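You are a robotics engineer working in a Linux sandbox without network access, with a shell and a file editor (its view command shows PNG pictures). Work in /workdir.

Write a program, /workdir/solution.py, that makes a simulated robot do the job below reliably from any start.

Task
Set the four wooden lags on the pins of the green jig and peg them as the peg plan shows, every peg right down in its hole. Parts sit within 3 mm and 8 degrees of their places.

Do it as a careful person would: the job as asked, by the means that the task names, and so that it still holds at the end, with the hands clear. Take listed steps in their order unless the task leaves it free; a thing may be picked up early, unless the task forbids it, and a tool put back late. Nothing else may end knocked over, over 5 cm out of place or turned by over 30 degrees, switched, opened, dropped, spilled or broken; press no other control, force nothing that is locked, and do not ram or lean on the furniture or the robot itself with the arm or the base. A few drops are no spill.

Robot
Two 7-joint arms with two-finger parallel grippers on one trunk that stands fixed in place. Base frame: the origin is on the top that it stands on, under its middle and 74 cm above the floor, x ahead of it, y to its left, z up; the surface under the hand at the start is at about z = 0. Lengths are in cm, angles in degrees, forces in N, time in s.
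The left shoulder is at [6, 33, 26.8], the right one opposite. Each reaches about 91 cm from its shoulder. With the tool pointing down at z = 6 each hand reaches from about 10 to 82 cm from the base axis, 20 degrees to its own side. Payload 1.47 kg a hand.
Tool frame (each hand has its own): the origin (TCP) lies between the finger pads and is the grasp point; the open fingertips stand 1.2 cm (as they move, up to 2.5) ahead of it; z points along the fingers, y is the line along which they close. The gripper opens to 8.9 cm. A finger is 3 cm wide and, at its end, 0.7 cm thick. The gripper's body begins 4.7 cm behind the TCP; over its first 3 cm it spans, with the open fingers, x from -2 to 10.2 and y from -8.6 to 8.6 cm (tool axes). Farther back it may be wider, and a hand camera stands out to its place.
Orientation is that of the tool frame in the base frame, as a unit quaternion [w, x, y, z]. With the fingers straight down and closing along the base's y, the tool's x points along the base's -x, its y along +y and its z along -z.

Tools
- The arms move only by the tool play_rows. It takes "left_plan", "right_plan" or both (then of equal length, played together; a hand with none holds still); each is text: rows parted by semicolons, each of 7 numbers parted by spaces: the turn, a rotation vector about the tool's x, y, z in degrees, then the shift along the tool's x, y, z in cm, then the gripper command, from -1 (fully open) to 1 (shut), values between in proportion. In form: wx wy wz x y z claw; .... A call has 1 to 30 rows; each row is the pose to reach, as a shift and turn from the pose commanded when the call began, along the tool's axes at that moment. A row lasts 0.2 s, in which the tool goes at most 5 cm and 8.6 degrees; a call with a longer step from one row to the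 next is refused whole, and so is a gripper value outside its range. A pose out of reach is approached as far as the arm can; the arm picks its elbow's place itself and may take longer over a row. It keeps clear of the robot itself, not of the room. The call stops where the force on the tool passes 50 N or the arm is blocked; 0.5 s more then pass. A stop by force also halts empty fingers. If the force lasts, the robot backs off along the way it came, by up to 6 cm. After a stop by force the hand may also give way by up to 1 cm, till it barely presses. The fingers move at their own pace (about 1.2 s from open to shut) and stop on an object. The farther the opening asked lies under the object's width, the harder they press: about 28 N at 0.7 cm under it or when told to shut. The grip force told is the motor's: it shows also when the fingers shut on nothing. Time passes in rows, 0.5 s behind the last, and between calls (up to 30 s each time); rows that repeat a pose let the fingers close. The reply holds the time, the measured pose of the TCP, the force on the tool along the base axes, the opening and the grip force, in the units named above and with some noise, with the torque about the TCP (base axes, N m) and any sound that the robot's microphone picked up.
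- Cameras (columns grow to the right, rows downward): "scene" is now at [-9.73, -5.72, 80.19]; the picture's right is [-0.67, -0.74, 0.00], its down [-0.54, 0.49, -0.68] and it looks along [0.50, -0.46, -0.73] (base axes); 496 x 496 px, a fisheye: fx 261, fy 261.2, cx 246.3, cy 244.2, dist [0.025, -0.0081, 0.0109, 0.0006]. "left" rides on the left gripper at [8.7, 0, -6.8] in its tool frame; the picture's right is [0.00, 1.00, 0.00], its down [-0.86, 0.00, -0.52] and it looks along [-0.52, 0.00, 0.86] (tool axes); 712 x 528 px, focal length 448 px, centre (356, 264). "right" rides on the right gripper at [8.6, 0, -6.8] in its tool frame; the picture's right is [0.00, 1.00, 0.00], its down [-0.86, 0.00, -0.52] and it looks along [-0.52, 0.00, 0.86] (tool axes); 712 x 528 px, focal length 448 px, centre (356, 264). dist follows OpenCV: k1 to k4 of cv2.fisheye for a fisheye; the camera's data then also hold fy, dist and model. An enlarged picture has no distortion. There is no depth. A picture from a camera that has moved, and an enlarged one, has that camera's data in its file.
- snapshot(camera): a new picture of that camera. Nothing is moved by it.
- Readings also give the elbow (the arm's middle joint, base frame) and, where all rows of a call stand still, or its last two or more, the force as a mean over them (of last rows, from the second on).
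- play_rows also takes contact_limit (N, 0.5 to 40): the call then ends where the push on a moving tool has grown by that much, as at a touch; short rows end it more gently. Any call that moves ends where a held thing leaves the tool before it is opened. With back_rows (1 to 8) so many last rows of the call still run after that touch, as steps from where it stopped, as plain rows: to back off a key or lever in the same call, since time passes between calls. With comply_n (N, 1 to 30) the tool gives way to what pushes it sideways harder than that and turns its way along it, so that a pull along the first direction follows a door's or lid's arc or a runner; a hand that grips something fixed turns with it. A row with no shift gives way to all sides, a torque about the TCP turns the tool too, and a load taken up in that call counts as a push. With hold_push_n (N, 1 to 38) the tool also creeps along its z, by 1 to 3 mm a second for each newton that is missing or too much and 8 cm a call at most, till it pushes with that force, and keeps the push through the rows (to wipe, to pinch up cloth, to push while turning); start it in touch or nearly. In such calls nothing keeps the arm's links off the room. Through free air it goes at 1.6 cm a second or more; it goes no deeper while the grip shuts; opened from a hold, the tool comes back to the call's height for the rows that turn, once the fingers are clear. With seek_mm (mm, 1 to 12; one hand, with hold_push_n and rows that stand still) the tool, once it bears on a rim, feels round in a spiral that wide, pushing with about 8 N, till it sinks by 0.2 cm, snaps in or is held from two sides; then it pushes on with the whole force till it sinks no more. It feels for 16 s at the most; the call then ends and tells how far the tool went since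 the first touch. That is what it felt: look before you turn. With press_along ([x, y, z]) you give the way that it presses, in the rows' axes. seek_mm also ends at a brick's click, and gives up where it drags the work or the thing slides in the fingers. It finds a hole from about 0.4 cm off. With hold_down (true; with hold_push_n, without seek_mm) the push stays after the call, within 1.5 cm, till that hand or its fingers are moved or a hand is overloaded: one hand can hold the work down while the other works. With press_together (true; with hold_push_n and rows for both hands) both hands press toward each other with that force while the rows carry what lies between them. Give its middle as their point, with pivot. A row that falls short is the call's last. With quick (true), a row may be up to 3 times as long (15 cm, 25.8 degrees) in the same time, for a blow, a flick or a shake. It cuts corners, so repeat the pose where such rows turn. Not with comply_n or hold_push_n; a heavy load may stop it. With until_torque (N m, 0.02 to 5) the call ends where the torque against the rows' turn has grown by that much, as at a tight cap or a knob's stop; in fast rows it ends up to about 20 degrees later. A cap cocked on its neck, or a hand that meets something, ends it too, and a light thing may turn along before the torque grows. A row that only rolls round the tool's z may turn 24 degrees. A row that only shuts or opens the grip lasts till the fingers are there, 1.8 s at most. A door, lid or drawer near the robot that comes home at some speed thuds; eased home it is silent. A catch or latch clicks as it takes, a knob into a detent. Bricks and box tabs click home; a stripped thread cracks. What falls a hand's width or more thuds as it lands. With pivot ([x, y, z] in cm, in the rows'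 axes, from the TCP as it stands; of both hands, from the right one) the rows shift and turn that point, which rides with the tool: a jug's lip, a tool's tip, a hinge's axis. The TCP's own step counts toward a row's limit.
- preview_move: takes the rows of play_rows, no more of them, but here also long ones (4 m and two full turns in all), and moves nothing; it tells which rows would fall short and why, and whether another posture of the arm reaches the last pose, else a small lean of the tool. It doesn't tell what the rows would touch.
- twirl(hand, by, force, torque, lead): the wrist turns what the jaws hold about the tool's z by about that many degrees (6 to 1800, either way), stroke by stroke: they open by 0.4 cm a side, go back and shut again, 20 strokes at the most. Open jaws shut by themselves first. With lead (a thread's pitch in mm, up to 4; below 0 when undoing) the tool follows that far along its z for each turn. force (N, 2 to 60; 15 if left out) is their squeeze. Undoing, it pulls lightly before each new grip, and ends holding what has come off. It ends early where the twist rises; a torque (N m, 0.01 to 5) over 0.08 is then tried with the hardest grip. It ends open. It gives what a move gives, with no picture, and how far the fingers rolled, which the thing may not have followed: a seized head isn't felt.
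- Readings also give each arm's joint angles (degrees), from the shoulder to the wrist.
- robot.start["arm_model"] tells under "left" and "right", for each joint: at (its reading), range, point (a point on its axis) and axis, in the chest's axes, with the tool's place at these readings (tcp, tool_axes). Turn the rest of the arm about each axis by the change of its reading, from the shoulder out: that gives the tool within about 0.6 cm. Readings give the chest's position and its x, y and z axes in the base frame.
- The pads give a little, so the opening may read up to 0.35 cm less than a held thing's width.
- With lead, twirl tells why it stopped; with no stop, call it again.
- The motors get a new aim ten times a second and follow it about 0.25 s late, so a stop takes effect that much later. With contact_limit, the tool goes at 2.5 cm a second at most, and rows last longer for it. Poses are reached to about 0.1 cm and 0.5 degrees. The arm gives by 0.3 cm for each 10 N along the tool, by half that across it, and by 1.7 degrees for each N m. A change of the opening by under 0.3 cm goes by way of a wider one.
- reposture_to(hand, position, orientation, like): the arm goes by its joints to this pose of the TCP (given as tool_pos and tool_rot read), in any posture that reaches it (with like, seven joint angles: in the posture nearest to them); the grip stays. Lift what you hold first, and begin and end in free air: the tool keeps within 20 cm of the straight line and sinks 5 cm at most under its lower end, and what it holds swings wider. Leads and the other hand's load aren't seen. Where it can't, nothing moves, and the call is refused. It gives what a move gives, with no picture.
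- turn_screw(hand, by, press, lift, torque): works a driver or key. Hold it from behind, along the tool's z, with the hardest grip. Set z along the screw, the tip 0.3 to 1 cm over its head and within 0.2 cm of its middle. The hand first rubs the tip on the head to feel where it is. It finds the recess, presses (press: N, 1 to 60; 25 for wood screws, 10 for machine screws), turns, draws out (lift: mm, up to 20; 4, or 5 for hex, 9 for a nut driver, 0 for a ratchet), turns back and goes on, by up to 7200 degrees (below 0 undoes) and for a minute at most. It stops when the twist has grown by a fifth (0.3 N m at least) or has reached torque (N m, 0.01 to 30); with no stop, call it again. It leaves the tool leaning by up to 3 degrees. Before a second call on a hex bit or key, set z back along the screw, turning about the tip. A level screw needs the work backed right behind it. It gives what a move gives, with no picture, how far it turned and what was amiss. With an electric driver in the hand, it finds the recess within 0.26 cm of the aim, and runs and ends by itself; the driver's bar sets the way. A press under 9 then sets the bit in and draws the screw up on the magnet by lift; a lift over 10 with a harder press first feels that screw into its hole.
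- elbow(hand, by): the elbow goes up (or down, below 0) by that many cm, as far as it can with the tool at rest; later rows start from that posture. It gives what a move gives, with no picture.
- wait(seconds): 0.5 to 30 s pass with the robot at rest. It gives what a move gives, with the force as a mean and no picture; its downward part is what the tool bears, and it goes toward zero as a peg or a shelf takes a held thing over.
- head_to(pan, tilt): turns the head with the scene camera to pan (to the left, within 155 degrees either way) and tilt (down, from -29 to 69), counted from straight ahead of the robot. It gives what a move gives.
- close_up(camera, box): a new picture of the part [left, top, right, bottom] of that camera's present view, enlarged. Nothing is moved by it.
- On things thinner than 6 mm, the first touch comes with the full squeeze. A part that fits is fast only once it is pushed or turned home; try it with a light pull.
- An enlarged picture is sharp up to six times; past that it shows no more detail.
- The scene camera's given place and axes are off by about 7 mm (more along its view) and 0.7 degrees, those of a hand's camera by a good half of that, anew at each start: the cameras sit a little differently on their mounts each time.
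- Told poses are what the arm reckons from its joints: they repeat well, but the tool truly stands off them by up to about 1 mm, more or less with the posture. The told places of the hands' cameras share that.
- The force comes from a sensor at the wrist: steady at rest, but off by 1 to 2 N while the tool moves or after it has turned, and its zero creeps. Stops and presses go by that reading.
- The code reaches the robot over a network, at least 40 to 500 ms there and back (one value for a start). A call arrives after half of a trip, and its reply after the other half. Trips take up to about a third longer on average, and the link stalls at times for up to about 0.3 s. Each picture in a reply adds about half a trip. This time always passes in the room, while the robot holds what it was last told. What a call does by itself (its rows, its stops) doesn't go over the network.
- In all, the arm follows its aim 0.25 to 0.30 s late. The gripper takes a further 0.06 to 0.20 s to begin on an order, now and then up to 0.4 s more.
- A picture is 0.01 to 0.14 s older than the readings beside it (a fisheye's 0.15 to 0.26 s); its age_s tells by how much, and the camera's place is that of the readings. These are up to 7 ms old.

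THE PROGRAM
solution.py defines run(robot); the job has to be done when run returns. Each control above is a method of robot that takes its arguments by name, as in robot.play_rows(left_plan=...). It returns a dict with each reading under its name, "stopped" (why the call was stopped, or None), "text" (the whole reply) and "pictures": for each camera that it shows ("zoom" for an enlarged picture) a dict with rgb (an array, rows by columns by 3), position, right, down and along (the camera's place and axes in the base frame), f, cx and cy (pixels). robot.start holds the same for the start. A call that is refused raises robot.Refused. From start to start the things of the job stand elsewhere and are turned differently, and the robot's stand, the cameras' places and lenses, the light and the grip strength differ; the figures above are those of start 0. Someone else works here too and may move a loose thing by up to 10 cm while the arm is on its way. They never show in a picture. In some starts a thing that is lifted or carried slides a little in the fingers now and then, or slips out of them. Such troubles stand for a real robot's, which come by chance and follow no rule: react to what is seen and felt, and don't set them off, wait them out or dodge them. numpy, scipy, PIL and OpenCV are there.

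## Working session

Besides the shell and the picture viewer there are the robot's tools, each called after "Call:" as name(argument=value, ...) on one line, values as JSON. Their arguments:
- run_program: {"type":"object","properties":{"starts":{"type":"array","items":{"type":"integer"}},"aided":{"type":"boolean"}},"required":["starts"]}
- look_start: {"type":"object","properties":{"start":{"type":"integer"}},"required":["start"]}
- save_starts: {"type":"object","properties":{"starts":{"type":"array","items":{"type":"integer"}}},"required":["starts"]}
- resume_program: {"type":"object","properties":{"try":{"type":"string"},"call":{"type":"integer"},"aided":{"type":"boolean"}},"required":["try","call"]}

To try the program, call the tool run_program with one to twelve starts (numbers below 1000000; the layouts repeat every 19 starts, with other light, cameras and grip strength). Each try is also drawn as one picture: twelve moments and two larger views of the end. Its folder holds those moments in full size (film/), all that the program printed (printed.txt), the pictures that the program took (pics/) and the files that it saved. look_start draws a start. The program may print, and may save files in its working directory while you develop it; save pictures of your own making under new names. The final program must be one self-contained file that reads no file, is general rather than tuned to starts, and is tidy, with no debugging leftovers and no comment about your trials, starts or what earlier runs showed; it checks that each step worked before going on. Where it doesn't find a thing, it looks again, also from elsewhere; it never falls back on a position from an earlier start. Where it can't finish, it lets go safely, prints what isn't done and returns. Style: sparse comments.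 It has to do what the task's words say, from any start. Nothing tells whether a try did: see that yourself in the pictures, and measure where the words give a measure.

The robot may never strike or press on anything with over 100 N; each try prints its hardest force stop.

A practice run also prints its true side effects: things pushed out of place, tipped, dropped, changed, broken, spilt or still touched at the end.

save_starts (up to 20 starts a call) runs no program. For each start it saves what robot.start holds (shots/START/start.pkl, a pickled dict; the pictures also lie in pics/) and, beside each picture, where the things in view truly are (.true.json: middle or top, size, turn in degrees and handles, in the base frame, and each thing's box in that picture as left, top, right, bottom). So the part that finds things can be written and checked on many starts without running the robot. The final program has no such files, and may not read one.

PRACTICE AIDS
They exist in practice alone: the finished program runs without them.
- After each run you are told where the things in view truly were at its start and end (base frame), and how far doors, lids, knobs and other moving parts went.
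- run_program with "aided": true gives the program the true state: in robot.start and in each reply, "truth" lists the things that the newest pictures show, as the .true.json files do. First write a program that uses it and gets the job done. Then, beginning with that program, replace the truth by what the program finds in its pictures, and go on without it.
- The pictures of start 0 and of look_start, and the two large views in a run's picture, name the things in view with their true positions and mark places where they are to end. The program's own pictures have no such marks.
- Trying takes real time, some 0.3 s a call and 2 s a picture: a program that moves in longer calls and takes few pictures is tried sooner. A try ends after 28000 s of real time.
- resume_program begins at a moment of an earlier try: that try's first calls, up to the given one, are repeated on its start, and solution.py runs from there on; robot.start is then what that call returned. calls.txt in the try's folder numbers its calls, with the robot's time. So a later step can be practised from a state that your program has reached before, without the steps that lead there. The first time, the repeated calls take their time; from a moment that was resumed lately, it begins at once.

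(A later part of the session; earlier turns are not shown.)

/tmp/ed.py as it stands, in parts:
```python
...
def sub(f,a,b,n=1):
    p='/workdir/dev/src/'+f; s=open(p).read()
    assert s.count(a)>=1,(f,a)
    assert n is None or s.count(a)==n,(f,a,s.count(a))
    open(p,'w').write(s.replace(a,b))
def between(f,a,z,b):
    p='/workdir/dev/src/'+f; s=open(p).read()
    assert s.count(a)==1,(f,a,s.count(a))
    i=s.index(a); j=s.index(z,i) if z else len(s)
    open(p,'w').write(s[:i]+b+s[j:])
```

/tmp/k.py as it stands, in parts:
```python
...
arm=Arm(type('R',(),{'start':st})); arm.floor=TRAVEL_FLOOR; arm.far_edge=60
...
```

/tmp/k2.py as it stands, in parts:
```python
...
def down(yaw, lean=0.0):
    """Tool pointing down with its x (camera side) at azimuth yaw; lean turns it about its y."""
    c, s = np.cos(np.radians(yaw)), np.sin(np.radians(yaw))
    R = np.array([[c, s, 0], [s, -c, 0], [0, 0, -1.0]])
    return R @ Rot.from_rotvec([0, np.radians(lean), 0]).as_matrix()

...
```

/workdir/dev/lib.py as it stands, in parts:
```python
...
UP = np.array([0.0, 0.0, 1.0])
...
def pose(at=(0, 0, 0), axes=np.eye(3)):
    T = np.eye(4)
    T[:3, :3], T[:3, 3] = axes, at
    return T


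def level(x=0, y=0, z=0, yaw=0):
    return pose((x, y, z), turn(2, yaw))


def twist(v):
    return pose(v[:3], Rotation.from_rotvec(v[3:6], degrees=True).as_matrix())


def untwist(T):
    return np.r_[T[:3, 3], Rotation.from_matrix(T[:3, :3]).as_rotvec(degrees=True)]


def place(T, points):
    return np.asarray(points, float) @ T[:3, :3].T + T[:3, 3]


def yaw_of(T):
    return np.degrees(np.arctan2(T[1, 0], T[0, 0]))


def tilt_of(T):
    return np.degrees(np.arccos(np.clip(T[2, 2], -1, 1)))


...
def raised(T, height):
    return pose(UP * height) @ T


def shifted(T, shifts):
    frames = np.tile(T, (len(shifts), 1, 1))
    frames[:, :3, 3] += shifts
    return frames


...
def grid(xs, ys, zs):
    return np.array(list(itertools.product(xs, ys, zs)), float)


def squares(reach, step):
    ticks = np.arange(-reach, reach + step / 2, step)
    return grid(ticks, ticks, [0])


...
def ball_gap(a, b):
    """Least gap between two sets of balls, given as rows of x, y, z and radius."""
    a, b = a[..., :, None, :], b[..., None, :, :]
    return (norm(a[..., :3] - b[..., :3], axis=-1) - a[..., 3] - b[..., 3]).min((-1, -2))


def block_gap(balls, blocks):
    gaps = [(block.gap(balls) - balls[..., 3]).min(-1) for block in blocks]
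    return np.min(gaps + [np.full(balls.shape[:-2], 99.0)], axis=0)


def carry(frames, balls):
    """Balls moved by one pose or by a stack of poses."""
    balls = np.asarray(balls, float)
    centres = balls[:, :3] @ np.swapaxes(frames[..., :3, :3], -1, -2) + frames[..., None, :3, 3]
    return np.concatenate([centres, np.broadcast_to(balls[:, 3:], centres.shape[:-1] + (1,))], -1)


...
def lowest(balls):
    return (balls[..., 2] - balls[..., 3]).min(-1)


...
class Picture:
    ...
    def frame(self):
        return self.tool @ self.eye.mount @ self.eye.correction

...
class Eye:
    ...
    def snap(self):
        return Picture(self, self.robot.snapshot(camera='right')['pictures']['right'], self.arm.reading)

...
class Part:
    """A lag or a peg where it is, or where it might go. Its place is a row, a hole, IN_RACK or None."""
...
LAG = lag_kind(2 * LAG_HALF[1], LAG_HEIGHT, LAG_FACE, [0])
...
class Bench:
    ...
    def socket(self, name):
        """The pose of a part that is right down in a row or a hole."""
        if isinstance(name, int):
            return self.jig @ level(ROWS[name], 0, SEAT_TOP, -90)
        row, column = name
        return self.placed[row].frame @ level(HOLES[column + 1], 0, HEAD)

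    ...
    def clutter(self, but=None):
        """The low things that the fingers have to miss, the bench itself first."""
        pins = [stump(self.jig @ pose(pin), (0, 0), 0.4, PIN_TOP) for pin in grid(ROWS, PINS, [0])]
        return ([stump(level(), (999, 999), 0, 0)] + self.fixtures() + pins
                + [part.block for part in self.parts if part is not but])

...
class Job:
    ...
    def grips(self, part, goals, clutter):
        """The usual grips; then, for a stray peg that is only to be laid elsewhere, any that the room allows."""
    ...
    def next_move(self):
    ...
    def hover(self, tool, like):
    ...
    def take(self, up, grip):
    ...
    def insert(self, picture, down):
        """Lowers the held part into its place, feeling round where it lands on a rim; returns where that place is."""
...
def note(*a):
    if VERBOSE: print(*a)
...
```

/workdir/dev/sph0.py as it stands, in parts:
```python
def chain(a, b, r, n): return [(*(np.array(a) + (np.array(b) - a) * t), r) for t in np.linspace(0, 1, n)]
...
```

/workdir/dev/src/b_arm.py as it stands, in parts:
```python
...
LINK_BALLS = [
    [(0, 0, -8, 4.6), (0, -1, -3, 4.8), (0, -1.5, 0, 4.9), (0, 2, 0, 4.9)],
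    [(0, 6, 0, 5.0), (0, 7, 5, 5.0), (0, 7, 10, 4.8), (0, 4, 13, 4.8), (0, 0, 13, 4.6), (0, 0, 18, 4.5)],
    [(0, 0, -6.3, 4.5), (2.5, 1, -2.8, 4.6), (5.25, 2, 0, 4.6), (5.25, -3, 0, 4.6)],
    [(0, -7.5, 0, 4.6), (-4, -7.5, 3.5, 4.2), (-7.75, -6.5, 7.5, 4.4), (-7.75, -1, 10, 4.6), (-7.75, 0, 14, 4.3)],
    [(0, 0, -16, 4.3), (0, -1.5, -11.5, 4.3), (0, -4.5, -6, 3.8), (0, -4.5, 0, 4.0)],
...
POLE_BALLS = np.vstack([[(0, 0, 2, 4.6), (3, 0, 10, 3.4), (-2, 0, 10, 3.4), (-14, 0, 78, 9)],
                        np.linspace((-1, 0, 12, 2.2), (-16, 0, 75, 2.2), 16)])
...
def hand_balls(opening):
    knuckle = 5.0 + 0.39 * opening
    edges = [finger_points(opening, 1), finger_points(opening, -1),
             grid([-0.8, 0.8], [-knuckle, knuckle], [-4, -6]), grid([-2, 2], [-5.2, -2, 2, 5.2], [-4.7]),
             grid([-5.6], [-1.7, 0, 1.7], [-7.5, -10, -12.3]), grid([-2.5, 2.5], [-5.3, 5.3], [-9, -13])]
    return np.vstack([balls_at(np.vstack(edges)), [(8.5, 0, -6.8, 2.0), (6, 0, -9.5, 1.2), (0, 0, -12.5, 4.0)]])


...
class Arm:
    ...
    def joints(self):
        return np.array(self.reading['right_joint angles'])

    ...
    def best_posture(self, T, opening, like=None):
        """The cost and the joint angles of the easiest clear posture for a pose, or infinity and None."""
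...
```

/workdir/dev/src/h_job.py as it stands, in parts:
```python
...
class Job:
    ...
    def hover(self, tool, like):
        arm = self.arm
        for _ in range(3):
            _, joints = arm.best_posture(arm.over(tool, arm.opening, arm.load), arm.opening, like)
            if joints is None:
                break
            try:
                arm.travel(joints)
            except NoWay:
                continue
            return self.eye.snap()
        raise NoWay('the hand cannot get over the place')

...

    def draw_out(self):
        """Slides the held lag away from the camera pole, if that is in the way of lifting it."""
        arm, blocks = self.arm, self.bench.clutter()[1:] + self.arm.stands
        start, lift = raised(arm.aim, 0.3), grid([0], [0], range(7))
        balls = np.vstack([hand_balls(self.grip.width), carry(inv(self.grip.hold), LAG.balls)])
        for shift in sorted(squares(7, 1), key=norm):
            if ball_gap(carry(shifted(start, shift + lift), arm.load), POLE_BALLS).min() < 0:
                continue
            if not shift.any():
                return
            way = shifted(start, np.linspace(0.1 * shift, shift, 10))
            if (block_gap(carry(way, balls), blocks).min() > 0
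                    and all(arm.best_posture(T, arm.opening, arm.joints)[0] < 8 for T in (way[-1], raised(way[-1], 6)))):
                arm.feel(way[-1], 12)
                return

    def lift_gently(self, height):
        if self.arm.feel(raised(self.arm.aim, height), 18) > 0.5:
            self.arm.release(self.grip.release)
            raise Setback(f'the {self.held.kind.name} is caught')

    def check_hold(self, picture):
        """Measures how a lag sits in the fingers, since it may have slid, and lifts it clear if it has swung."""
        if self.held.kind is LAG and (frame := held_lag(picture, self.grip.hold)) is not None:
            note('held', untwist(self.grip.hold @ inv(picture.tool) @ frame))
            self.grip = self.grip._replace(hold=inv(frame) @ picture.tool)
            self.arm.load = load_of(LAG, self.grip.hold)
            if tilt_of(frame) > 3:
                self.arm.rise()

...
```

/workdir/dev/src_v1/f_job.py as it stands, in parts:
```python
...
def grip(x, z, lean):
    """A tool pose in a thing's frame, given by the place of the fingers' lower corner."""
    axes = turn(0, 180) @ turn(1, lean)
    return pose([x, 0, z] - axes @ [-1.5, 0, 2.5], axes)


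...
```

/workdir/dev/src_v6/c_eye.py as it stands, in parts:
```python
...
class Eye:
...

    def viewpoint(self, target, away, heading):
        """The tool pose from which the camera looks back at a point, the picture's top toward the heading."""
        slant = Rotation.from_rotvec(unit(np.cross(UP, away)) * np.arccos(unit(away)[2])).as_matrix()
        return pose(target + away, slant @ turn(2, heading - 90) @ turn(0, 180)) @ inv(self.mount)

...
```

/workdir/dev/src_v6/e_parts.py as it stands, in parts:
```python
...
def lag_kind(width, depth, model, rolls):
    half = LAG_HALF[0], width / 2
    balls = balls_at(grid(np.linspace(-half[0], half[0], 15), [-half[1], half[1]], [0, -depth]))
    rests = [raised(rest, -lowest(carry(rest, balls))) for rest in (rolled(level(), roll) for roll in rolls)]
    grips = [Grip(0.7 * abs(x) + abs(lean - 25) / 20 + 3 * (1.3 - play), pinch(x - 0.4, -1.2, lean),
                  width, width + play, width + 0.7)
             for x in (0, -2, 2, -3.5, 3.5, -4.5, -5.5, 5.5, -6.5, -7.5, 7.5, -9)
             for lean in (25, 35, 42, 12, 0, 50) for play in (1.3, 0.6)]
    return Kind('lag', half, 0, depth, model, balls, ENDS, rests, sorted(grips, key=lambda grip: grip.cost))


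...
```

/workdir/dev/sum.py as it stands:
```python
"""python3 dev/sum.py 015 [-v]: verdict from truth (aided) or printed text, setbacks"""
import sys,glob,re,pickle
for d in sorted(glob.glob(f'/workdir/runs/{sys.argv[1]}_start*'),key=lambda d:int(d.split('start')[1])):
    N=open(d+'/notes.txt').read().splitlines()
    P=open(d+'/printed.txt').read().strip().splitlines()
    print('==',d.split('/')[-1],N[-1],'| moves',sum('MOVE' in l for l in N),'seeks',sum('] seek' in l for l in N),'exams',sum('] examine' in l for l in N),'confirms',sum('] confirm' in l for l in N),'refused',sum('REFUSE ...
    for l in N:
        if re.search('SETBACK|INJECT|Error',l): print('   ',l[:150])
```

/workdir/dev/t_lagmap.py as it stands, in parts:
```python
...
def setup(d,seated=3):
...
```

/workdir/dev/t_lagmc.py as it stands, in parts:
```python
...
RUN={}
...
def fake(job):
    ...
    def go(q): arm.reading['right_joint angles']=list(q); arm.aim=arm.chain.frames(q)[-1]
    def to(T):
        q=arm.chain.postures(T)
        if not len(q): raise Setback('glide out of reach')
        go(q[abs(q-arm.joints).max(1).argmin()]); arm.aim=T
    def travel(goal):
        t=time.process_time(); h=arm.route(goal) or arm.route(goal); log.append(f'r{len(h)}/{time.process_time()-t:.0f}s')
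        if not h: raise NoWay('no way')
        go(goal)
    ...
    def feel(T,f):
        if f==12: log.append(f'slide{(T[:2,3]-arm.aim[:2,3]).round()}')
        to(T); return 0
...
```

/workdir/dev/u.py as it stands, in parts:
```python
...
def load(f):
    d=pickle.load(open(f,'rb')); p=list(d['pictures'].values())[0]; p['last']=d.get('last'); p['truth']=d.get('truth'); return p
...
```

```bash
cd /workdir/dev; cat > /tmp/l3.py <<'E'
import sys; sys.path.insert(0,'/workdir/dev')
from t_lagmc import *
A=pickle.load(open('/tmp/lagmc.pkl','rb'))
def parts(self,joints,opening,load):
    frames = self.chain.frames(joints)
    links = [carry(frame, balls) for frame, balls in zip(frames, LINK_BALLS)]
    hand = carry(frames[-1], hand_balls(opening))
    inner, limbs = np.concatenate(links[:2], 1), np.concatenate(links[1:], 1)
    outer = np.concatenate([links[4][:, 2:], links[5], hand], 1)
    o=[block_gap(outer, self.stands)-2, ball_gap(outer, inner)-2, ball_gap(limbs, self.fixed_balls)-2,ball_gap(hand, self.fixed_balls)-2,block_gap(limbs,self.tall_things)-1,block_gap(hand,self.tall_things)-1,lowest(hand)-self.floor]
    if len(load):
        held=carry(frames[-1],load); o+=[block_gap(held,[self.column])-1,block_gap(held,self.tall_things)-1,lowest(held)-self.floor,ball_gap(held,self.fixed_balls)-1]
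    return np.array(o).T.round(1)
for s,fr,u,bad,t,l,rest in A:
    if 'SETBACK' not in l: continue
    job=setup(RUN[s],0); b=job.bench; arm=job.arm; log,go=fake(job)
    home=arm.best_posture(b.socket(3)@level(z=6)@LAG.grips[0].hold,3.3)[1]
    b.parts=[Part(LAG,b.socket(r),r) for r in range(3-len(rest))]+[Part(LAG,f) for f in rest+[fr]]; go(home)
    while m:=job.next_move():
        try:
            arm.load=arm.load[:0]; job.take(m.up,m.grip); job.hover(m.down.frame@m.grip.hold,m.down.joints); b.parts.append(m.down.part)
        except Setback as e:
            print(s,e,m.up.frame[:2,3],yaw_of(m.up.frame),m.down.part.place,yaw_of(m.down.frame),m.grip.hold[:3,3],tilt_of(m.grip.hold),b.jig[1,3])
            print(arm.joints,m.up.joints,m.down.joints)
            print(parts(arm,np.linspace(arm.joints,m.down.joints if len(arm.load) else m.up.joints,9),arm.opening,arm.load)); break
E
python3 /tmp/l3.py
```

```text
8 the hand cannot get over the place [ 23.4 -11.1] 91.0 1 90.14 [-0.605  0.     1.708] 145.0 -37.99
[-103.325   73.582   93.34   178.367  -72.107   40.607  -24.   ] [ 77.352 -88.108 -92.02  177.429 -80.607  54.642 -20.   ] [ -50.905  -29.964    0.166  168.743   22.544   71.186 -154.   ]
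[[  4.4  -2.1  23.7  14.7  13.7  17.3   1.7  13.3  16.8   0.5  13.8]
 [  3.6  -1.5  21.6  11.7  16.4  18.   -5.8   6.3  20.8  -7.9   7. ]
 [ -0.5  -0.5  22.2  11.5  17.1  18.5  -9.4  -0.8  25.4 -11.4   6.9]
 [ -4.9   0.8  25.2  14.9  15.1  21.  -10.   -5.5  29.  -11.3  11.7]
 [ -8.3   2.3  26.3  19.   14.2  21.5  -8.8  -4.2  31.1  -9.8  15.3]
 [ -8.1   2.1  25.6  23.1  14.8  20.9  -7.3  -3.9  31.1  -8.3  17.6]
 [ -6.5   2.6  24.9  27.   16.9  19.5  -5.9  -5.8  28.5  -6.9  19.6]
 [ -2.5   3.5  21.1  30.5  15.4  18.4  -3.4  -0.6  23.1  -4.5  22.6]
 [  4.6   4.6  16.6  33.7  15.7  16.4   1.6   7.4  16.    0.5  26.9]]
8 the hand cannot get over the place [ 23.4 -11.1] 91.0 2 90.14 [-0.605  0.     1.708] 145.0 -37.99
[-103.325   73.582   93.34   178.367  -72.107   40.607  -24.   ] [ 77.352 -88.108 -92.02  177.429 -80.607  54.642 -20.   ] [ -42.373  -22.747   -0.746  163.96    26.773   66.78  -150.   ]
[[  4.4  -2.1  23.7  14.7  13.7  17.3   1.7  13.3  16.8   0.5  13.8]
 [  4.   -1.2  21.7  11.9  16.   17.9  -5.4   6.8  20.6  -7.4   7. ]
 [  0.8   0.   22.1  11.3  16.2  17.9  -9.2   0.2  24.8 -11.    6. ]
 [ -4.5   1.7  25.   14.4  14.2  19.8 -10.2  -4.7  27.9 -11.5  10.3]
 [ -7.6   3.5  25.8  18.7  12.7  19.7  -9.7  -5.6  29.2 -10.7  14.3]
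 [ -7.8   4.   25.   23.3  12.6  18.4  -8.6  -5.4  28.3  -9.7  17.2]
 [ -5.2   4.8  24.2  27.7  14.1  16.2  -7.1  -3.5  25.   -8.4  20.1]
 [  1.3   6.3  22.7  31.9  14.3  14.6  -4.2   3.3  19.   -5.5  24.3]
 [  8.1   8.4  19.7  35.7  13.6  12.8   1.6  11.6  12.4   0.5  29.2]]
14 the hand cannot get over the place [11.2 -3. ] -104.0 3 90.05 [-3.351  0.     1.556] 130.0 -32.96
[ 36.719 -23.078   2.779 166.898 -32.684  69.005 150.   ] [  37.548   37.193   47.262  107.108  -15.078   97.76  -160.   ] [ -43.534   -5.605    2.209  154.053   36.966   73.684 -156.   ]
[[ 6.   7.2 19.8 23.  16.2  8.7  1.7]
 [ 8.7  9.1 19.7 21.3 15.8  8.5  1.8]
 [12.1 13.1 19.5 19.2 15.8  6.6  2.1]
 [12.8 15.7 17.8 16.1 16.4  6.7  1.8]
 [13.5 16.8 15.5 13.3 17.5 10.7  1.3]
 [15.3 18.3 13.4  7.5 19.8 13.   0.9]
 [13.2 20.1 12.   1.7 23.1 18.2  0.2]
 [ 9.  19.9  9.1  3.2 25.6 21.5  0.2]
 [ 5.5 19.2  5.4  0.  25.4 25.8  2. ]]
```

```bash
cd /workdir; grep -h "MOVE lag" runs/0{18,21,22,26}_*/notes.txt | sed 's/.*-> \([A-Za-z0-9]*\) .*cost \([0-9.]*\) grip \([0-9.]*\).*/\2 \3 \1/' | awk '{print $1-$2, $0}' | sort -rn | head -12 | tr '\n' ';'; echo;  python3 - <<'E'
import pickle,numpy as np
ok,P,bad=pickle.load(open('/tmp/okbad.pkl','rb'))
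o=[x for x in ok if x[0][:3] in ('018','021','022','026') and x[5][2]<7.5]
Q=np.array([x[3] for x in o]); print(len(Q)); np.set_printoptions(suppress=True,precision=0)
print(np.percentile(abs(Q),[50,90,99,99.9,100],axis=0))
seen=set()
for x in o:
    if (abs(x[3][1])>70 or abs(x[3][2])>75) and x[0] not in seen: seen.add(x[0]); print(x)
E
```

```text
7.13 10.23 3.10 2;6.48 7.88 1.40 None;5.45 6.10 0.65 3;5.41 6.06 0.65 2;5.24 5.24 0.00 2;5.12 8.22 3.10 3;4.85 4.85 0.00 2;4.74 5.24 0.50 1;4.71 7.66 2.95 None;4.69 4.69 0.00 2;4.67 5.52 0.85 0;4.61 4.61 0.00 2;
3687
[[ 43.  14.   7. 165.  30.  58. 155.]
 [ 82.  24.  38. 171.  54.  66. 163.]
 [117.  44.  68. 174.  82.  82. 171.]
 [134.  71. 114. 177. 104.  91. 173.]
 [139.  75. 114. 179. 109.  93. 174.]]
('018_start102', 203, 'play_rows', [31.6, -19.5, -108.4, 148.3, 30.4, 33.8, -123.8], 2.48, [24.36, -64.74, 5.03])
('018_start103', 44, 'play_rows', [88.1, -72.7, -114.0, 173.1, -103.1, 35.7, -14.4], 3.88, [23.43, -11.75, 3.1])
('018_start109', 156, 'play_rows', [40.6, -19.7, -108.8, 148.7, 12.3, 56.4, -143.8], 2.49, [24.76, -51.36, 4.97])
('021_start111', 156, 'play_rows', [31.1, -19.4, -107.8, 148.6, 30.8, 33.5, -124.1], 2.48, [24.36, -64.65, 5.04])
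('021_start119', 44, 'play_rows', [88.9, -70.9, -114.2, 173.2, -104.1, 33.5, -12.8], 3.91, [23.3, -11.72, 3.07])
('022_start122', 44, 'play_rows', [87.5, -74.7, -114.1, 173.2, -103.7, 37.8, -14.3], 3.88, [23.43, -11.67, 3.08])
('022_start125', 97, 'play_rows', [-23.2, -8.2, 99.8, 155.1, 9.2, 59.2, 172.5], 3.88, [10.86, -14.92, 3.11])
('022_start127', 77, 'play_rows', [130.1, -36.2, -77.8, 172.1, -82.9, 30.0, 51.0], 3.87, [11.94, -7.31, 2.94])
('026_start138', 43, 'play_rows', [104.5, -57.9, -112.8, 168.8, -108.8, 19.1, 4.8], 3.88, [23.3, -9.71, 3.07])
('026_start139', 264, 'play_rows', [31.0, -20.1, -107.7, 148.4, 29.2, 33.5, -122.9], 2.49, [24.36, -64.72, 5.03])
('026_start141', 44, 'play_rows', [92.0, -64.9, -113.3, 172.4, -101.6, 27.5, -12.4], 3.89, [23.43, -11.77, 3.11])
```

```bash
cd /workdir; python3 - <<'E'
import sys; sys.path.insert(0,'dev')
from ed import *
sub('h_job.py',"""            if joints is None:
                break
            try:
                arm.travel(joints)
            except NoWay:
                continue
            return self.eye.snap()
""","""            with contextlib.suppress(NoWay):
                arm.travel(like if joints is None else joints)
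                return self.eye.snap()
""")
sub('h_job.py',"""                arm.feel(way[-1], 12)
                return
""","""                arm.feel(way[-1], 12)
                break
        self.lift_gently(5)
""")
sub('e_parts.py',"-7.5, 7.5, -9)","-7.5, 7.5, -9, 9)")
E
python3 dev/build.py
sed -i 's/go(q\[abs(q-arm.joints).max(1).argmin()\]); arm.aim=T/d=abs(q-arm.joints).max(1); go(q[d.argmin()] if d.min()<50 else arm.joints); arm.aim=T/' dev/t_lagmc.py
cd dev; time timeout 570 python3 t_lagmc.py 24 [0,0,0,1,2,3,3] 1
```

```text
1963 lines
2 [26.1  2.7] -89 UNDONE 5s |0 r1/0s r1/0s |1 r1/0s r1/0s
7 [35.5 -6.8] -117  5s |2 r0/1s r0/1s r0/1s SETBACKthe hand |2 r1/0s r2/0s |3 r2/0s r1/0s
9 [ 0.5 -7.7] -59  2s |1 r1/0s r1/0s |2 r1/0s r1/0s |3 r1/0s POLE-2.2 r2/0s
9 [ 4.  -9.2] -59  2s |2 r1/0s r1/0s |3 r1/0s POLE-1.8 r2/0s
9 [ 2.8 -9.1] -59  2s |2 r1/0s r1/0s |3 r1/0s POLE-1.9 r2/0s
18 [ 1.1 -6.6] -85  4s |2 r1/0s r1/0s |3 r1/0s POLE-1.6 r0/1s r0/1s r3/1s
456 undone 1 bad 5 slides 75 cpu 1.286382902710526
real	5m5.301s
user	9m48.309s
sys	0m2.836s
```

```bash
cd /workdir/dev; cat > /tmp/l4.py <<'E'
import sys; sys.path.insert(0,'/workdir/dev')
from t_lagmc import *
A=pickle.load(open('/tmp/lagmc.pkl','rb'))
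for s,fr,u,bad,t,l,rest in A:
    if 'POLE' not in l: continue
    job=setup(RUN[s],0); b=job.bench; arm=job.arm; log,go=fake(job)
    home=arm.best_posture(b.socket(3)@level(z=6)@LAG.grips[0].hold,3.3)[1]
    b.parts=[Part(LAG,b.socket(r),r) for r in range(3)]+[Part(LAG,fr)]; go(home)
    m=job.next_move()
    def dbg(self=job):
        blocks=self.bench.clutter()[1:] + self.arm.stands
        start, lift = raised(arm.aim, 0.3), grid([0], [0], range(7))
        balls = np.vstack([hand_balls(self.grip.width), carry(inv(self.grip.hold), LAG.balls)])
        print(s,fr[:2,3],m.grip.hold[:3,3],arm.joints.round())
        for x in range(-9,10,2):
            r=''
            for y in range(-9,4):
                shift=np.array([x,y,0.]); way = shifted(start, np.linspace(0.1 * shift, shift, 10))
                r+='P' if ball_gap(carry(shifted(start, shift + lift), arm.load), POLE_BALLS).min() < 0 else 'B' if block_gap(carry(way, balls), blocks).min()<=0 else '.' if all(arm.best_posture(T, arm.opening, arm.joints)[0] < 8 for T in (way[-1], raised(way[-1], 6))) else 'A'
            print(r,end=' ')
        print()
    job.draw_out=dbg; job.take(m.up,m.grip)
E
python3 /tmp/l4.py
```

```text
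9 [ 0.466 -7.719] [6.047 0.    1.557] [106. -18.  -8. 173. -11.  37. 168.]
BBBBBBBBBBBBB BBBBBBBBBBBBB BBBBBBBBBBBBB BBBBBBBBPPPPP BBBBPPPPPPPPP BBPPPPPPPPPPP BAPPPPPPPPPPP AAPPPPPPPPPPP BBPPPPPPPPPPP BBBBPPPPPPPPP 
9 [ 3.973 -9.188] [4.047 0.    1.557] [105. -18. -14. 173. -17.  37. 166.]
ABBBBBBBBBBBB BAABBBBBBBBPP BBAAABBPPPPPP BBAAPPPPPPPPP BBAPPPPPPPPPP BAAPPPPPPPPPP BBBBPPPPPPPPP BBBBBPPPPPPPP BBBBBBBPPPPPP BBBBBBBBPPPP. 
9 [ 2.788 -9.148] [4.047 0.    1.557] [108. -18. -14. 172. -16.  37. 168.]
BBBBBBBBBBBBB ABBBBBBBBBBBB BAABBBBBBPPPP BBAAAPPPPPPPP BBAAPPPPPPPPP BAAPPPPPPPPPP AAAPPPPPPPPPP BBBBPPPPPPPPP BBBBBPPPPPPPP BBBBBBBPPPPPP 
18 [ 1.057 -6.571] [4.6 0.  1.3] [ 156.  -48.  -77.  172.  -71.   51. -128.]
BBBBBBBBBBBBB BBBBPPPPPPPPP APPPPPPPPPPPP PPPPPPPPPPPPP PPPPPPPPPPPPP PPPPPPPPPPPPP PPPPPPPPPPPPP BPPPPPPPPPPPP BBAPPPPPPPPAA BAAAAA....... 
```

```bash
cd /workdir; cat > /tmp/c7.py <<'E'
import sys; sys.path.insert(0,'/workdir/dev')
from L import *
import warnings; warnings.simplefilter('ignore')
D=pickle.load(open('/tmp/cal2.pkl','rb'))
print([len(d['V']) for d in D],[len(d['H']) for d in D])
def score(name,f):
    out=[]
    for d in D:
        C,jig=f(d); y0=round((jig[1,3]+3)/5)*5-3
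        out.append([np.median([(d['mount']@C@h)[1,3] for h in d['H']]),jig[0,3]-23,jig[1,3]-y0,yaw_of(jig),np.median([(d['mount']@C@h)[2,3]-1.8 for h in d['H']])])
    out=np.array(out); print(name,'mean',np.nanmean(out[:-1],0),'sd',np.nanstd(out[:-1],0),'146',out[-1])
score('old',lambda d:(d['old'],d['jig']))
def new(d,w,wr,at,far=1,fs=.1):
    def res(v): return np.concatenate([untwist(level(z=-at)@inv(P@twist(v[:6]))@d['jig']@level(v[6],v[7],0,v[8])@inv(F)@level(z=at))*[1,1,1,w,w,wr]*(28/F[2,3])**far for P,F,s in d['V']])
    v=least_squares(res,np.zeros(9),loss='soft_l1',f_scale=fs).x
    return twist(v[:6]),d['jig']@level(v[6],v[7],0,v[8])
if __name__=='__main__':
  for a in [(.3,.3,0),(.1,.1,0),(.3,1,0),(.1,.5,0),(.3,1,13),(.1,.5,13),(.3,1,22),(.1,.5,28),(.2,1,28),(.3,2,13)]: score(a,lambda d:new(d,*a))
E
python3 /tmp/c7.py
```

```text
[4, 5, 4, 5, 5, 4, 5, 4, 5, 5, 5, 4, 5, 5, 4, 5, 4, 5, 5, 5, 4, 5, 5, 5, 4, 5, 5, 5, 5, 5, 5, 5, 5, 5, 5, 4, 5, 4, 4, 4, 5, 5, 5, 5, 5, 5, 5] [0, 0, 0, 0, 0, 0, 0, 0, 0, 0, 4, 4, 4, 4, 4, 4, 4, 4, 4, 4, 4, 4, 4, 4, 4, 4, 4, 4, 4, 6, 4, 4, 4, 4, 4, 4, 4, 4, 4, 4, 4, 4, 4, 4, 4, 4, 4]
old mean [ 0.012 -0.01  -0.003  0.02   0.055] sd [0.034 0.036 0.03  0.128 0.043] 146 [-0.26  -0.01   0.12   0.3    0.119]
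(0.3, 0.3, 0) mean [ 0.002  0.007  0.001 -0.229  0.062] sd [0.015 0.022 0.021 0.182 0.044] 146 [-0.092 -0.038  0.058 -0.454  0.051]
(0.1, 0.1, 0) mean [-0.     0.007  0.004 -0.274  0.062] sd [0.016 0.022 0.024 0.244 0.044] 146 [-0.069 -0.064  0.021  0.031  0.036]
(0.3, 1, 0) mean [ 0.001  0.008  0.003 -0.255  0.062] sd [0.014 0.022 0.022 0.178 0.044] 146 [-0.095 -0.019  0.094 -0.903  0.059]
(0.1, 0.5, 0) mean [-0.001  0.007  0.005 -0.285  0.062] sd [0.015 0.022 0.024 0.228 0.044] 146 [-0.072 -0.053  0.034 -0.147  0.041]
(0.3, 1, 13) mean [ 0.004  0.003 -0.002 -0.255  0.062] sd [0.012 0.027 0.02  0.192 0.044] 146 [-0.098 -0.021  0.149 -1.089  0.049]
(0.1, 0.5, 13) mean [ 0.002  0.002 -0.    -0.286  0.062] sd [0.012 0.026 0.019 0.291 0.043] 146 [-0.071 -0.064  0.117 -0.167  0.031]
(0.3, 1, 22) mean [ 0.006 -0.001 -0.005 -0.215  0.062] sd [0.013 0.034 0.024 0.179 0.043] 146 [-0.105 -0.026  0.184 -1.244  0.043]
(0.1, 0.5, 28) mean [ 0.008 -0.005 -0.005 -0.154  0.062] sd [0.012 0.039 0.028 0.2   0.043] 146 [-0.087 -0.057  0.202 -0.84   0.033]
(0.2, 1, 28) mean [ 0.008 -0.004 -0.006 -0.19   0.063] sd [0.013 0.04  0.028 0.178 0.043] 146 [-0.11  -0.031  0.207 -1.261  0.038]
(0.3, 2, 13) mean [ 0.002  0.004 -0.    -0.288  0.063] sd [0.013 0.027 0.022 0.246 0.044] 146 [-0.106 -0.015  0.157 -1.301  0.053]
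```

```bash
cd /workdir; cat > /tmp/c8.py <<'E'
import sys; sys.path.insert(0,'/workdir/dev')
from L import *
import warnings; warnings.simplefilter('ignore')
D=pickle.load(open('/tmp/cal2.pkl','rb'))
def score(name,f):
    out=[]
    for d in D:
        C,jig=f(d); y0=round((jig[1,3]+3)/5)*5-3; H=[d['mount']@C@h for h in d['H']]
        out.append([np.median([h[1,3] for h in H]),np.median([untwist(h)[5] for h in H]),jig[0,3]-23,jig[1,3]-y0,yaw_of(jig),untwist(C)[5]])
    out=np.array(out); print(name,'mean',np.nanmean(out[:-1],0),'sd',np.nanstd(out[:-1],0),'146',out[-1])
score('old',lambda d:(d['old'],d['jig']))
def new(d,w,wr,p,pr,far=1,fs=.1):
    def res(v): return np.concatenate([untwist(inv(P@twist(v[:6]))@d['jig']@level(v[6],v[7],0,v[8])@inv(F))*[1,1,1,w,w,wr]*(28/F[2,3])**far for P,F,s in d['V']]+[v[:6]*[p,p,0,p,p,pr]])
    v=least_squares(res,np.zeros(9),loss='soft_l1',f_scale=fs).x
    return twist(v[:6]),d['jig']@level(v[6],v[7],0,v[8])
for a in [(.3,.3,0,0),(.3,.3,0,.3),(.3,.3,.1,.3),(.2,.2,.1,.5),(.2,.2,.1,.5,0),(.2,.2,.1,.5,1,1),(.2,.2,.1,.5,0,1),(.2,.5,.1,.5,0,.1),(.1,.3,.1,1,0,.1),(.2,.2,.2,.2,0,.1)]: score(a,lambda d:new(d,*a))
E
python3 /tmp/c8.py; cat dev/t_cal.py
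```

```text
old mean [ 0.012 -0.013 -0.01  -0.003  0.02  -0.021] sd [0.034 0.068 0.036 0.03  0.128 0.241] 146 [-0.26  -0.599 -0.01   0.12   0.3   -0.791]
(0.3, 0.3, 0, 0) mean [ 0.002  0.224  0.007  0.001 -0.229  0.227] sd [0.015 0.205 0.022 0.021 0.182 0.286] 146 [-0.092  0.284 -0.038  0.058 -0.454  0.004]
(0.3, 0.3, 0, 0.3) mean [ 0.008  0.101  0.005 -0.007 -0.104  0.089] sd [0.018 0.152 0.022 0.023 0.154 0.123] 146 [-0.092  0.281 -0.038  0.058 -0.452  0.001]
(0.3, 0.3, 0.1, 0.3) mean [ 0.008  0.102  0.005 -0.007 -0.104  0.089] sd [0.018 0.152 0.022 0.023 0.154 0.124] 146 [-0.093  0.29  -0.037  0.058 -0.453  0.002]
(0.2, 0.2, 0.1, 0.5) mean [ 0.01   0.056  0.005 -0.009 -0.078  0.034] sd [0.02  0.179 0.022 0.024 0.179 0.045] 146 [-0.091  0.245 -0.042  0.051 -0.361 -0.033]
(0.2, 0.2, 0.1, 0.5, 0) mean [ 0.013  0.098  0.026  0.001 -0.147  0.066] sd [0.023 0.178 0.026 0.028 0.184 0.065] 146 [-0.103  0.264 -0.009  0.045 -0.374 -0.047]
(0.2, 0.2, 0.1, 0.5, 1, 1) mean [ 0.014  0.068  0.011 -0.009 -0.106  0.044] sd [0.021 0.179 0.023 0.025 0.179 0.052] 146 [-0.07   0.204 -0.046  0.036 -0.352 -0.038]
(0.2, 0.2, 0.1, 0.5, 0, 1) mean [ 0.017  0.116  0.036  0.003 -0.193  0.081] sd [0.023 0.178 0.025 0.028 0.193 0.073] 146 [-0.092  0.244 -0.004  0.032 -0.368 -0.05 ]
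(0.2, 0.5, 0.1, 0.5, 0, 0.1) mean [ 0.011  0.114  0.025 -0.002 -0.105  0.087] sd [0.023 0.173 0.026 0.028 0.192 0.089] 146 [-0.101  0.274 -0.005  0.049 -0.442 -0.038]
(0.1, 0.3, 0.1, 1, 0, 0.1) mean [ 0.013  0.057  0.023 -0.003 -0.064  0.019] sd [0.026 0.191 0.027 0.029 0.217 0.017] 146 [-0.106  0.3   -0.006  0.048 -0.42  -0.019]
(0.2, 0.2, 0.2, 0.2, 0, 0.1) mean [ 0.005  0.242  0.029  0.008 -0.274  0.229] sd [0.023 0.214 0.024 0.027 0.212 0.223] 146 [-0.107  0.19  -0.016  0.04  -0.29  -0.157]
import os; os.environ['OMP_NUM_THREADS']=os.environ['OPENBLAS_NUM_THREADS']='1'
import sys,re,time; sys.path.insert(0,'/workdir/dev')
from L import *
from multiprocessing import Pool
cv2.setNumThreads(0)
S=float(sys.argv[1])
def one(d):
    N=open(d+'/notes.txt').read()
    m=re.search(r' p(\d+)\] calibrated (\S+) \[(.*?)\]',N); 
    if not m: return
    pj=int(re.search(r' p(\d+)\] jig',N)[1]); pc=int(re.search(r' p(\d+)\] card',N)[1]); pk=int(m[1])
    R=load_run(d); rng=np.random.default_rng(int(d.split('start')[1])+int(sys.argv[2]))
    e=rng.choice([-1,1],6)*rng.uniform(0.3,1,6)*S*np.array([.26,.26,.5,.26,.26,.26])
    if '146' in d: e*=0
    else: R.eye.mount_true=R.eye.mount@R.eye.correction
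    P=[R.P[k] for k in range(1,pk+1)]
    R.eye.mount=R.eye.mount@R.eye.correction@inv(twist(e)); R.eye.correction=np.eye(4)
    t=time.process_time()
    jig=find_jig(P[pj-3:pj])
    if jig is None: return d[14:],'NOJIG',e
    card=find_card(P[pc-1]); plan=card is not None and read_plan(P[pc-1],card)
    pics=P[pc:pk]+[p for p in P[:pj] if p.sees(place(jig, slab((6, 8), [1]))).all()]
    f=calibrate(pics,jig)
    err=untwist(R.eye.correction)-e
    ok=f.share>0.7 and abs(err[:3]).max()<0.2 and plan and len(plan)==13
    return d[14:],'ok' if ok else 'BAD',round(f.share,2),e,err,f.frame[:2,3],round(time.process_time()-t,1),plan and len(plan)
ds=[d for r in ('018','021','022','026','028') for d in sorted(glob.glob(f'/workdir/runs/{r}_*'))]
with Pool(os.cpu_count()) as p: out=[o for o in p.map(one,ds) if o]
print(sum(o[1]=='ok' for o in out),len(out)); 
for o in out:
    if o[1]!='ok': print(*o)
E_=np.array([o[4] for o in out if o[1]=='ok']); print(abs(E_).max(0),np.mean([o[6] for o in out if o[1]=='ok']))
```

```bash
cd /workdir; python3 - <<'E'
import sys; sys.path.insert(0,'dev')
from ed import *
sub('c_eye.py',"""    def viewpoint(self""",'''    def trim(self, picture, lag):
        """Betters the camera's place by a held lag, which lies midway between the pads; returns the lag's new pose."""
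        off = place(inv(lag) @ picture.tool, 1.8 * UP)[1]
        before, nudge = picture.frame, pose(np.clip(off / 2, -0.06, 0.06) * lag[:3, 1])
        self.correction = self.correction @ inv(before) @ nudge @ before
        return nudge @ lag

    def viewpoint(self''')
sub('h_job.py',"""            self.grip = self.grip._replace(hold=inv(frame) @ picture.tool)
""","""            note('centre', place(inv(frame) @ picture.tool, 1.8 * UP)[1])
            self.grip = self.grip._replace(hold=inv(self.eye.trim(picture, frame)) @ picture.tool)
""")
between('h_job.py',"    def draw_out(self):","    def lift_gently",'''    def draw_out(self):
        """Slides the held lag away from the camera pole, if that is in the way of lifting it."""
        arm, blocks = self.arm, self.bench.clutter()[1:] + self.arm.stands
        start, lift = raised(arm.aim, 0.3), grid([0], [0], range(7))
        balls = np.vstack([hand_balls(self.grip.width), carry(inv(self.grip.hold), LAG.balls)])
        for shift in sorted(squares(10, 1), key=norm):
            across, upward = shifted(start, np.linspace(shift / 10, shift, 10)), shifted(start, shift + lift)
            if ball_gap(carry(upward, arm.load), POLE_BALLS).min() < 0:
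                continue
            if not shift.any():
                return
            if (block_gap(carry(across, balls), blocks).min() > 0
                    and all(arm.best_posture(T, arm.opening, arm.joints)[0] < 12 for T in upward[::6])):
                arm.feel(across[-1], 12)
                break
        self.lift_gently(5)

''')
E
python3 dev/build.py; cd dev; timeout 400 python3 t_lagmc.py 24 [0,0,0,1,2,3,3] 1 9 18
```

```text
1971 lines
48 undone 0 bad 0 slides 10 cpu 1.6368613240625003
```

Call:
run_program(starts=[155,146,147])

```text
start 155: the program ran to its end; ended at 461 s after 298 calls; force stops 0; side effects: none; picture: runs/030_start155/film.png
truly, at the start (base frame, cm): dobby lag middle [4.1, -16.2, 0.7], turned -94.0 degrees; black peg middle [13.0, -50.5, 2.2], turned -90.0 degrees; black peg middle [13.0, -54.5, 2.2], turned -90.0 degrees; black peg middle [13.0, -58.5, 2.2], turned -90.0 degrees; red peg middle [29.0, -54.5, 2.2], turned -90.0 degrees; dobby lag middle [12.6, -11.5, 0.7], turned -109.0 degrees; black peg middle [17.0, -50.5, 2.2], turned -90.0 degrees; black peg middle [17.0, -54.5, 2.2], turned -90.0 degrees; black peg middle [17.0, -58.5, 2.2], turned -90.0 degrees; dobby lag middle [22.5, -6.7, 0.7], turned -85.0 degrees; black peg middle [21.0, -50.5, 2.2], turned -90.0 degrees; black peg middle [21.0, -54.5, 2.2], turned -90.0 degrees; black peg middle [21.0, -58.5, 2.2], turned -90.0 degrees; dobby lag middle [28.6, -4.9, 0.7], turned 88.0 degrees; black peg middle [25.0, -50.5, 2.2], turned -90.0 degrees; black peg middle [25.0, -54.5, 2.2], turned -90.0 degrees
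truly, at the end (base frame, cm): dobby lag middle [29.3, -33.0, 2.3], turned 90.0 degrees; black peg middle [21.0, -30.6, 3.4], turned -30.0 degrees; black peg middle [25.1, -35.3, 3.4], turned -30.0 degrees; black peg middle [29.4, -26.0, 3.4], turned -11.0 degrees; red peg middle [16.7, -39.9, 3.4], turned -50.0 degrees; dobby lag middle [25.1, -33.0, 2.3], turned 90.0 degrees; black peg middle [16.7, -26.1, 3.4], turned -30.0 degrees; black peg middle [25.1, -33.0, 3.4], turned -50.0 degrees; black peg middle [29.4, -37.5, 3.4], turned -70.0 degrees; dobby lag middle [20.9, -32.9, 2.3], turned -90.0 degrees; black peg middle [16.7, -28.4, 3.4], turned 40.0 degrees; black peg middle [20.9, -28.3, 3.4], turned -50.0 degrees; black peg middle [29.4, -33.0, 3.4], turned -80.0 degrees; dobby lag middle [16.7, -33.0, 2.3], turned 90.0 degrees; black peg middle [16.7, -35.3, 3.4], turned 0.0 degrees; black peg middle [21.0, -37.5, 3.4], turned -50.0 degrees
truly, parts that move: mailer right front ear turns from 90 (shut) to 0 (open) degrees: -0 at the start, -0 to -0 on the way, -0 at the end; mailer inner wall turns from 90 (shut) to 0 (open) degrees: 0 at the start, 0 to 0 on the way, 0 at the end; mailer wall top turns from 90 (shut) to 0 (open) degrees: -0 at the start, -0 to -0 on the way, -0 at the end; mailer right side turns from 90 (shut) to 0 (open) degrees: 0 at the start, 0 to 0 on the way, 0 at the end
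Setback: the lag is not where it was.
All lags are on their pins and pegged as the plan shows.

start 146: the program ran to its end; ended at 578 s after 385 calls; force stops 0; side effects: none; picture: runs/030_start146/film.png
truly, at the start (base frame, cm): dobby lag middle [11.9, -7.8, 0.7], turned -101.0 degrees; black peg middle [13.0, -50.5, 2.2], turned -90.0 degrees; black peg middle [13.0, -54.5, 2.2], turned -90.0 degrees; black peg middle [13.0, -58.5, 2.2], turned -90.0 degrees; red peg middle [29.0, -54.5, 2.2], turned -90.0 degrees; dobby lag middle [18.8, -7.6, 0.7], turned -89.0 degrees; black peg middle [17.0, -50.5, 2.2], turned -90.0 degrees; black peg middle [17.0, -54.5, 2.2], turned -90.0 degrees; black peg middle [17.0, -58.5, 2.2], turned -90.0 degrees; dobby lag middle [24.0, -5.2, 0.7], turned -92.0 degrees; black peg middle [21.0, -50.5, 2.2], turned -90.0 degrees; black peg middle [21.0, -54.5, 2.2], turned -90.0 degrees; black peg middle [21.0, -58.5, 2.2], turned -90.0 degrees; dobby lag middle [39.5, -5.8, 0.7], turned -124.0 degrees; black peg middle [25.0, -50.5, 2.2], turned -90.0 degrees; black peg middle [25.0, -54.5, 2.2], turned -90.0 degrees
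truly, at the end (base frame, cm): dobby lag middle [29.3, -33.0, 2.3], turned 90.0 degrees; black peg middle [20.8, -30.6, 3.4], turned -30.0 degrees; black peg middle [25.0, -35.2, 3.4], turned -30.0 degrees; black peg middle [29.3, -26.0, 3.4], turned -21.0 degrees; red peg middle [16.7, -39.8, 3.4], turned -150.0 degrees; dobby lag middle [20.8, -33.0, 2.3], turned -90.0 degrees; black peg middle [16.7, -26.0, 3.4], turned -32.0 degrees; black peg middle [25.0, -32.9, 3.4], turned -70.0 degrees; black peg middle [29.3, -37.5, 3.4], turned -90.0 degrees; dobby lag middle [16.7, -33.0, 2.3], turned -90.0 degrees; black peg middle [16.7, -35.3, 3.4], turned -140.0 degrees; black peg middle [20.8, -28.3, 3.4], turned -50.0 degrees; black peg middle [25.0, -30.6, 3.4], turned -20.0 degrees; dobby lag middle [25.0, -33.0, 2.3], turned -90.0 degrees; black peg middle [16.7, -28.3, 3.4], turned -80.0 degrees; black peg middle [20.8, -37.5, 3.4], turned -50.0 degrees
truly, parts that move: mailer right side turns from 90 (shut) to 0 (open) degrees: 0 at the start, 0 to 0 on the way, 0 at the end
All lags are on their pins and pegged as the plan shows.

start 147: the program ran to its end; ended at 662 s after 402 calls; force stops 0; side effects: none; picture: runs/030_start147/film.png
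truly, at the start (base frame, cm): dobby lag middle [11.2, -3.0, 0.7], turned 76.0 degrees; black peg middle [13.0, -50.5, 2.2], turned -90.0 degrees; black peg middle [13.0, -54.5, 2.2], turned -90.0 degrees; black peg middle [2.8, -57.6, 1.7], turned -83.0 degrees; dobby lag middle [18.0, -6.5, 0.7], turned -90.0 degrees; black peg middle [17.0, -50.5, 2.2], turned -90.0 degrees; black peg middle [17.0, -54.5, 2.2], turned -90.0 degrees; black peg middle [17.0, -58.5, 2.2], turned -90.0 degrees; dobby lag middle [23.7, 0.3, 0.7], turned 94.0 degrees; black peg middle [21.0, -50.5, 2.2], turned -90.0 degrees; black peg middle [21.0, -54.5, 2.2], turned -90.0 degrees; black peg middle [21.0, -58.5, 2.2], turned -90.0 degrees; dobby lag middle [32.6, -2.6, 0.7], turned -110.0 degrees; black peg middle [25.0, -50.5, 2.2], turned -90.0 degrees; black peg middle [25.0, -54.5, 2.2], turned -90.0 degrees; black peg middle [25.0, -58.5, 2.2], turned -90.0 degrees
truly, at the end (base frame, cm): dobby lag middle [29.3, -33.0, 2.3], turned -90.0 degrees; black peg middle [21.0, -37.5, 3.4], turned -50.0 degrees; black peg middle [25.1, -35.2, 3.4], turned -30.0 degrees; black peg middle [16.7, -26.0, 3.4], turned 85.0 degrees; red peg middle [16.6, -39.9, 3.4], turned -160.0 degrees; dobby lag middle [20.9, -32.9, 2.3], turned -90.0 degrees; black peg middle [20.9, -30.6, 3.4], turned -50.0 degrees; black peg middle [25.1, -32.9, 3.4], turned -40.0 degrees; black peg middle [29.3, -37.6, 3.4], turned -70.0 degrees; dobby lag middle [16.7, -33.0, 2.3], turned 90.0 degrees; black peg middle [16.7, -28.3, 3.4], turned -50.0 degrees; black peg middle [20.9, -28.3, 3.4], turned -50.0 degrees; black peg middle [25.1, -30.7, 3.4], turned -70.0 degrees; dobby lag middle [25.1, -33.0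, 2.3], turned -90.0 degrees; black peg middle [16.7, -35.3, 3.4], turned -1.0 degrees; black peg middle [29.3, -26.1, 3.4], turned -34.0 degrees
truly, parts that move: mailer right side turns from 90 (shut) to 0 (open) degrees: 0 at the start, 0 to 0 on the way, 0 at the end; mailer right back ear turns from 90 (shut) to 0 (open) degrees: 0 at the start, 0 to 0 on the way, 0 at the end; mailer inner wall turns from 90 (shut) to 0 (open) degrees: 0 at the start, 0 to 0 on the way, 0 at the end; mailer wall top turns from 90 (shut) to 0 (open) degrees: -0 at the start, -0 to -0 on the way, -0 at the end
Setback: the part slipped out of the fingers.
Setback: the part slipped out of the fingers.
All lags are on their pins and pegged as the plan shows.
```

```bash
cd /workdir; grep -A30 SETBACK runs/030_start155/notes.txt | grep -v socket | cut -c1-170 | head -24; grep "centre" runs/030_start146/notes.txt | awk '{printf "%s ",$5}'; echo;  grep "centre" runs/030_start155/notes.txt | awk '{printf "%s ",$5}'; echo; python3 dev/sum.py 030; grep -B4 seek runs/030_start146/notes.txt | cut -c1-150 | head -40
```

```text
[139s c79 p26] SETBACK the lag is not where it was
[149s c85 p28] seat 0 0.97 0.07 0.17
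[149s c85 p28] seat 1 0.98 0.08 0.20
[149s c85 p28] seat 2 0.97 0.08 0.19
[149s c85 p28] seat 3 0.06 0.54 -0.07
[152s c87 p29] guess True True [ -1.87 -21.99   0.7 ] 87.46
[158s c91 p31] rack 1.00
[158s c91 p31] STOCK 0 l[ -1.9 -22.    0.7]t0 rack 13 undone 14
[158s c91 p31] MOVE lag [ -1.87 -21.99   0.7 ] -> 3 [ 29.29 -32.99   2.3 ] cost 4.70 grip 0.00 [-0.1  0.   1.7] [ -20.  -30.    1.  168.   30.   54. -130.]
[166s c94 p32] sight 0.92 [ 0.04 -0.05  0.  ]
[170s c97 p33] sight 0.91 [-0.03  0.02  0.  ]
[172s c98 p33] gripped 2.60 24.70 [-0.5, 0.0, 0.1]
[178s c101 p34] heldshare 0.97
[178s c101 p34] held [ 0.19 -0.   -0.14  0.   19.27  0.2 ]
[178s c101 p34] centre 0.00
[180s c102 p34] mark 0.70 [ 0.01 -0.03 -0.04]
[182s c104 p35] heldshare 0.99
[182s c104 p35] held [-0.    0.   -0.   -0.   -0.   -0.02]
-0.27 -0.20 -0.14 -0.08 -0.04 -0.02 -0.01 -0.01 
0.02 0.00 0.01 0.00 -0.00 -0.00 0.00 -0.00 
== 030_start146 [578s c385 p110] END cpu 80.13 | moves 19 seeks 3 exams 8 confirms 1 refused 0 | All lags are on their pins and pegged as the plan shows.
== 030_start147 [661s c402 p114] END cpu 90.95 | moves 20 seeks 0 exams 8 confirms 1 refused 0 | All lags are on their pins and pegged as the plan shows.
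    [123s c61 p25] SETBACK the part slipped out of the fingers
    [432s c259 p75] SETBACK the part slipped out of the fingers
== 030_start155 [461s c298 p77] END cpu 27.79 | moves 18 seeks 0 exams 0 confirms 0 refused 0 | All lags are on their pins and pegged as the plan shows.
    [139s c79 p26] SETBACK the lag is not where it was
[98s c56 p21] held [-0.    0.   -0.    0.   -0.02  0.  ]
[98s c56 p21] centre -0.08
[98s c56 p21] mark 0.58 [-0.2  -0.04  0.04]
[101s c58 p21] down 1.54 [1.1, -1.1, 1.3]
[105s c59 p21] seek [ 0.11 -0.08 -0.2 ]
--
[124s c74 p26] held [-0.    0.    0.   -0.   -0.01 -0.  ]
[124s c74 p26] centre -0.02
[124s c74 p26] mark 0.45 [-0.13  0.03 -0.07]
[126s c76 p26] down 1.45 [0.0, -1.1, 0.4]
[130s c77 p26] seek [ 0.  -0.1 -0.3]
--
[151s c94 p31] held [ 0.    0.    0.    0.    0.01 -0.  ]
[151s c94 p31] centre -0.01
[151s c94 p31] mark 0.16 [-0.19  0.03 -0.23]
[154s c96 p31] down 1.59 [0.0, 0.5, 0.4]
[160s c97 p31] seek [-0.17 -0.12 -0.27]
```

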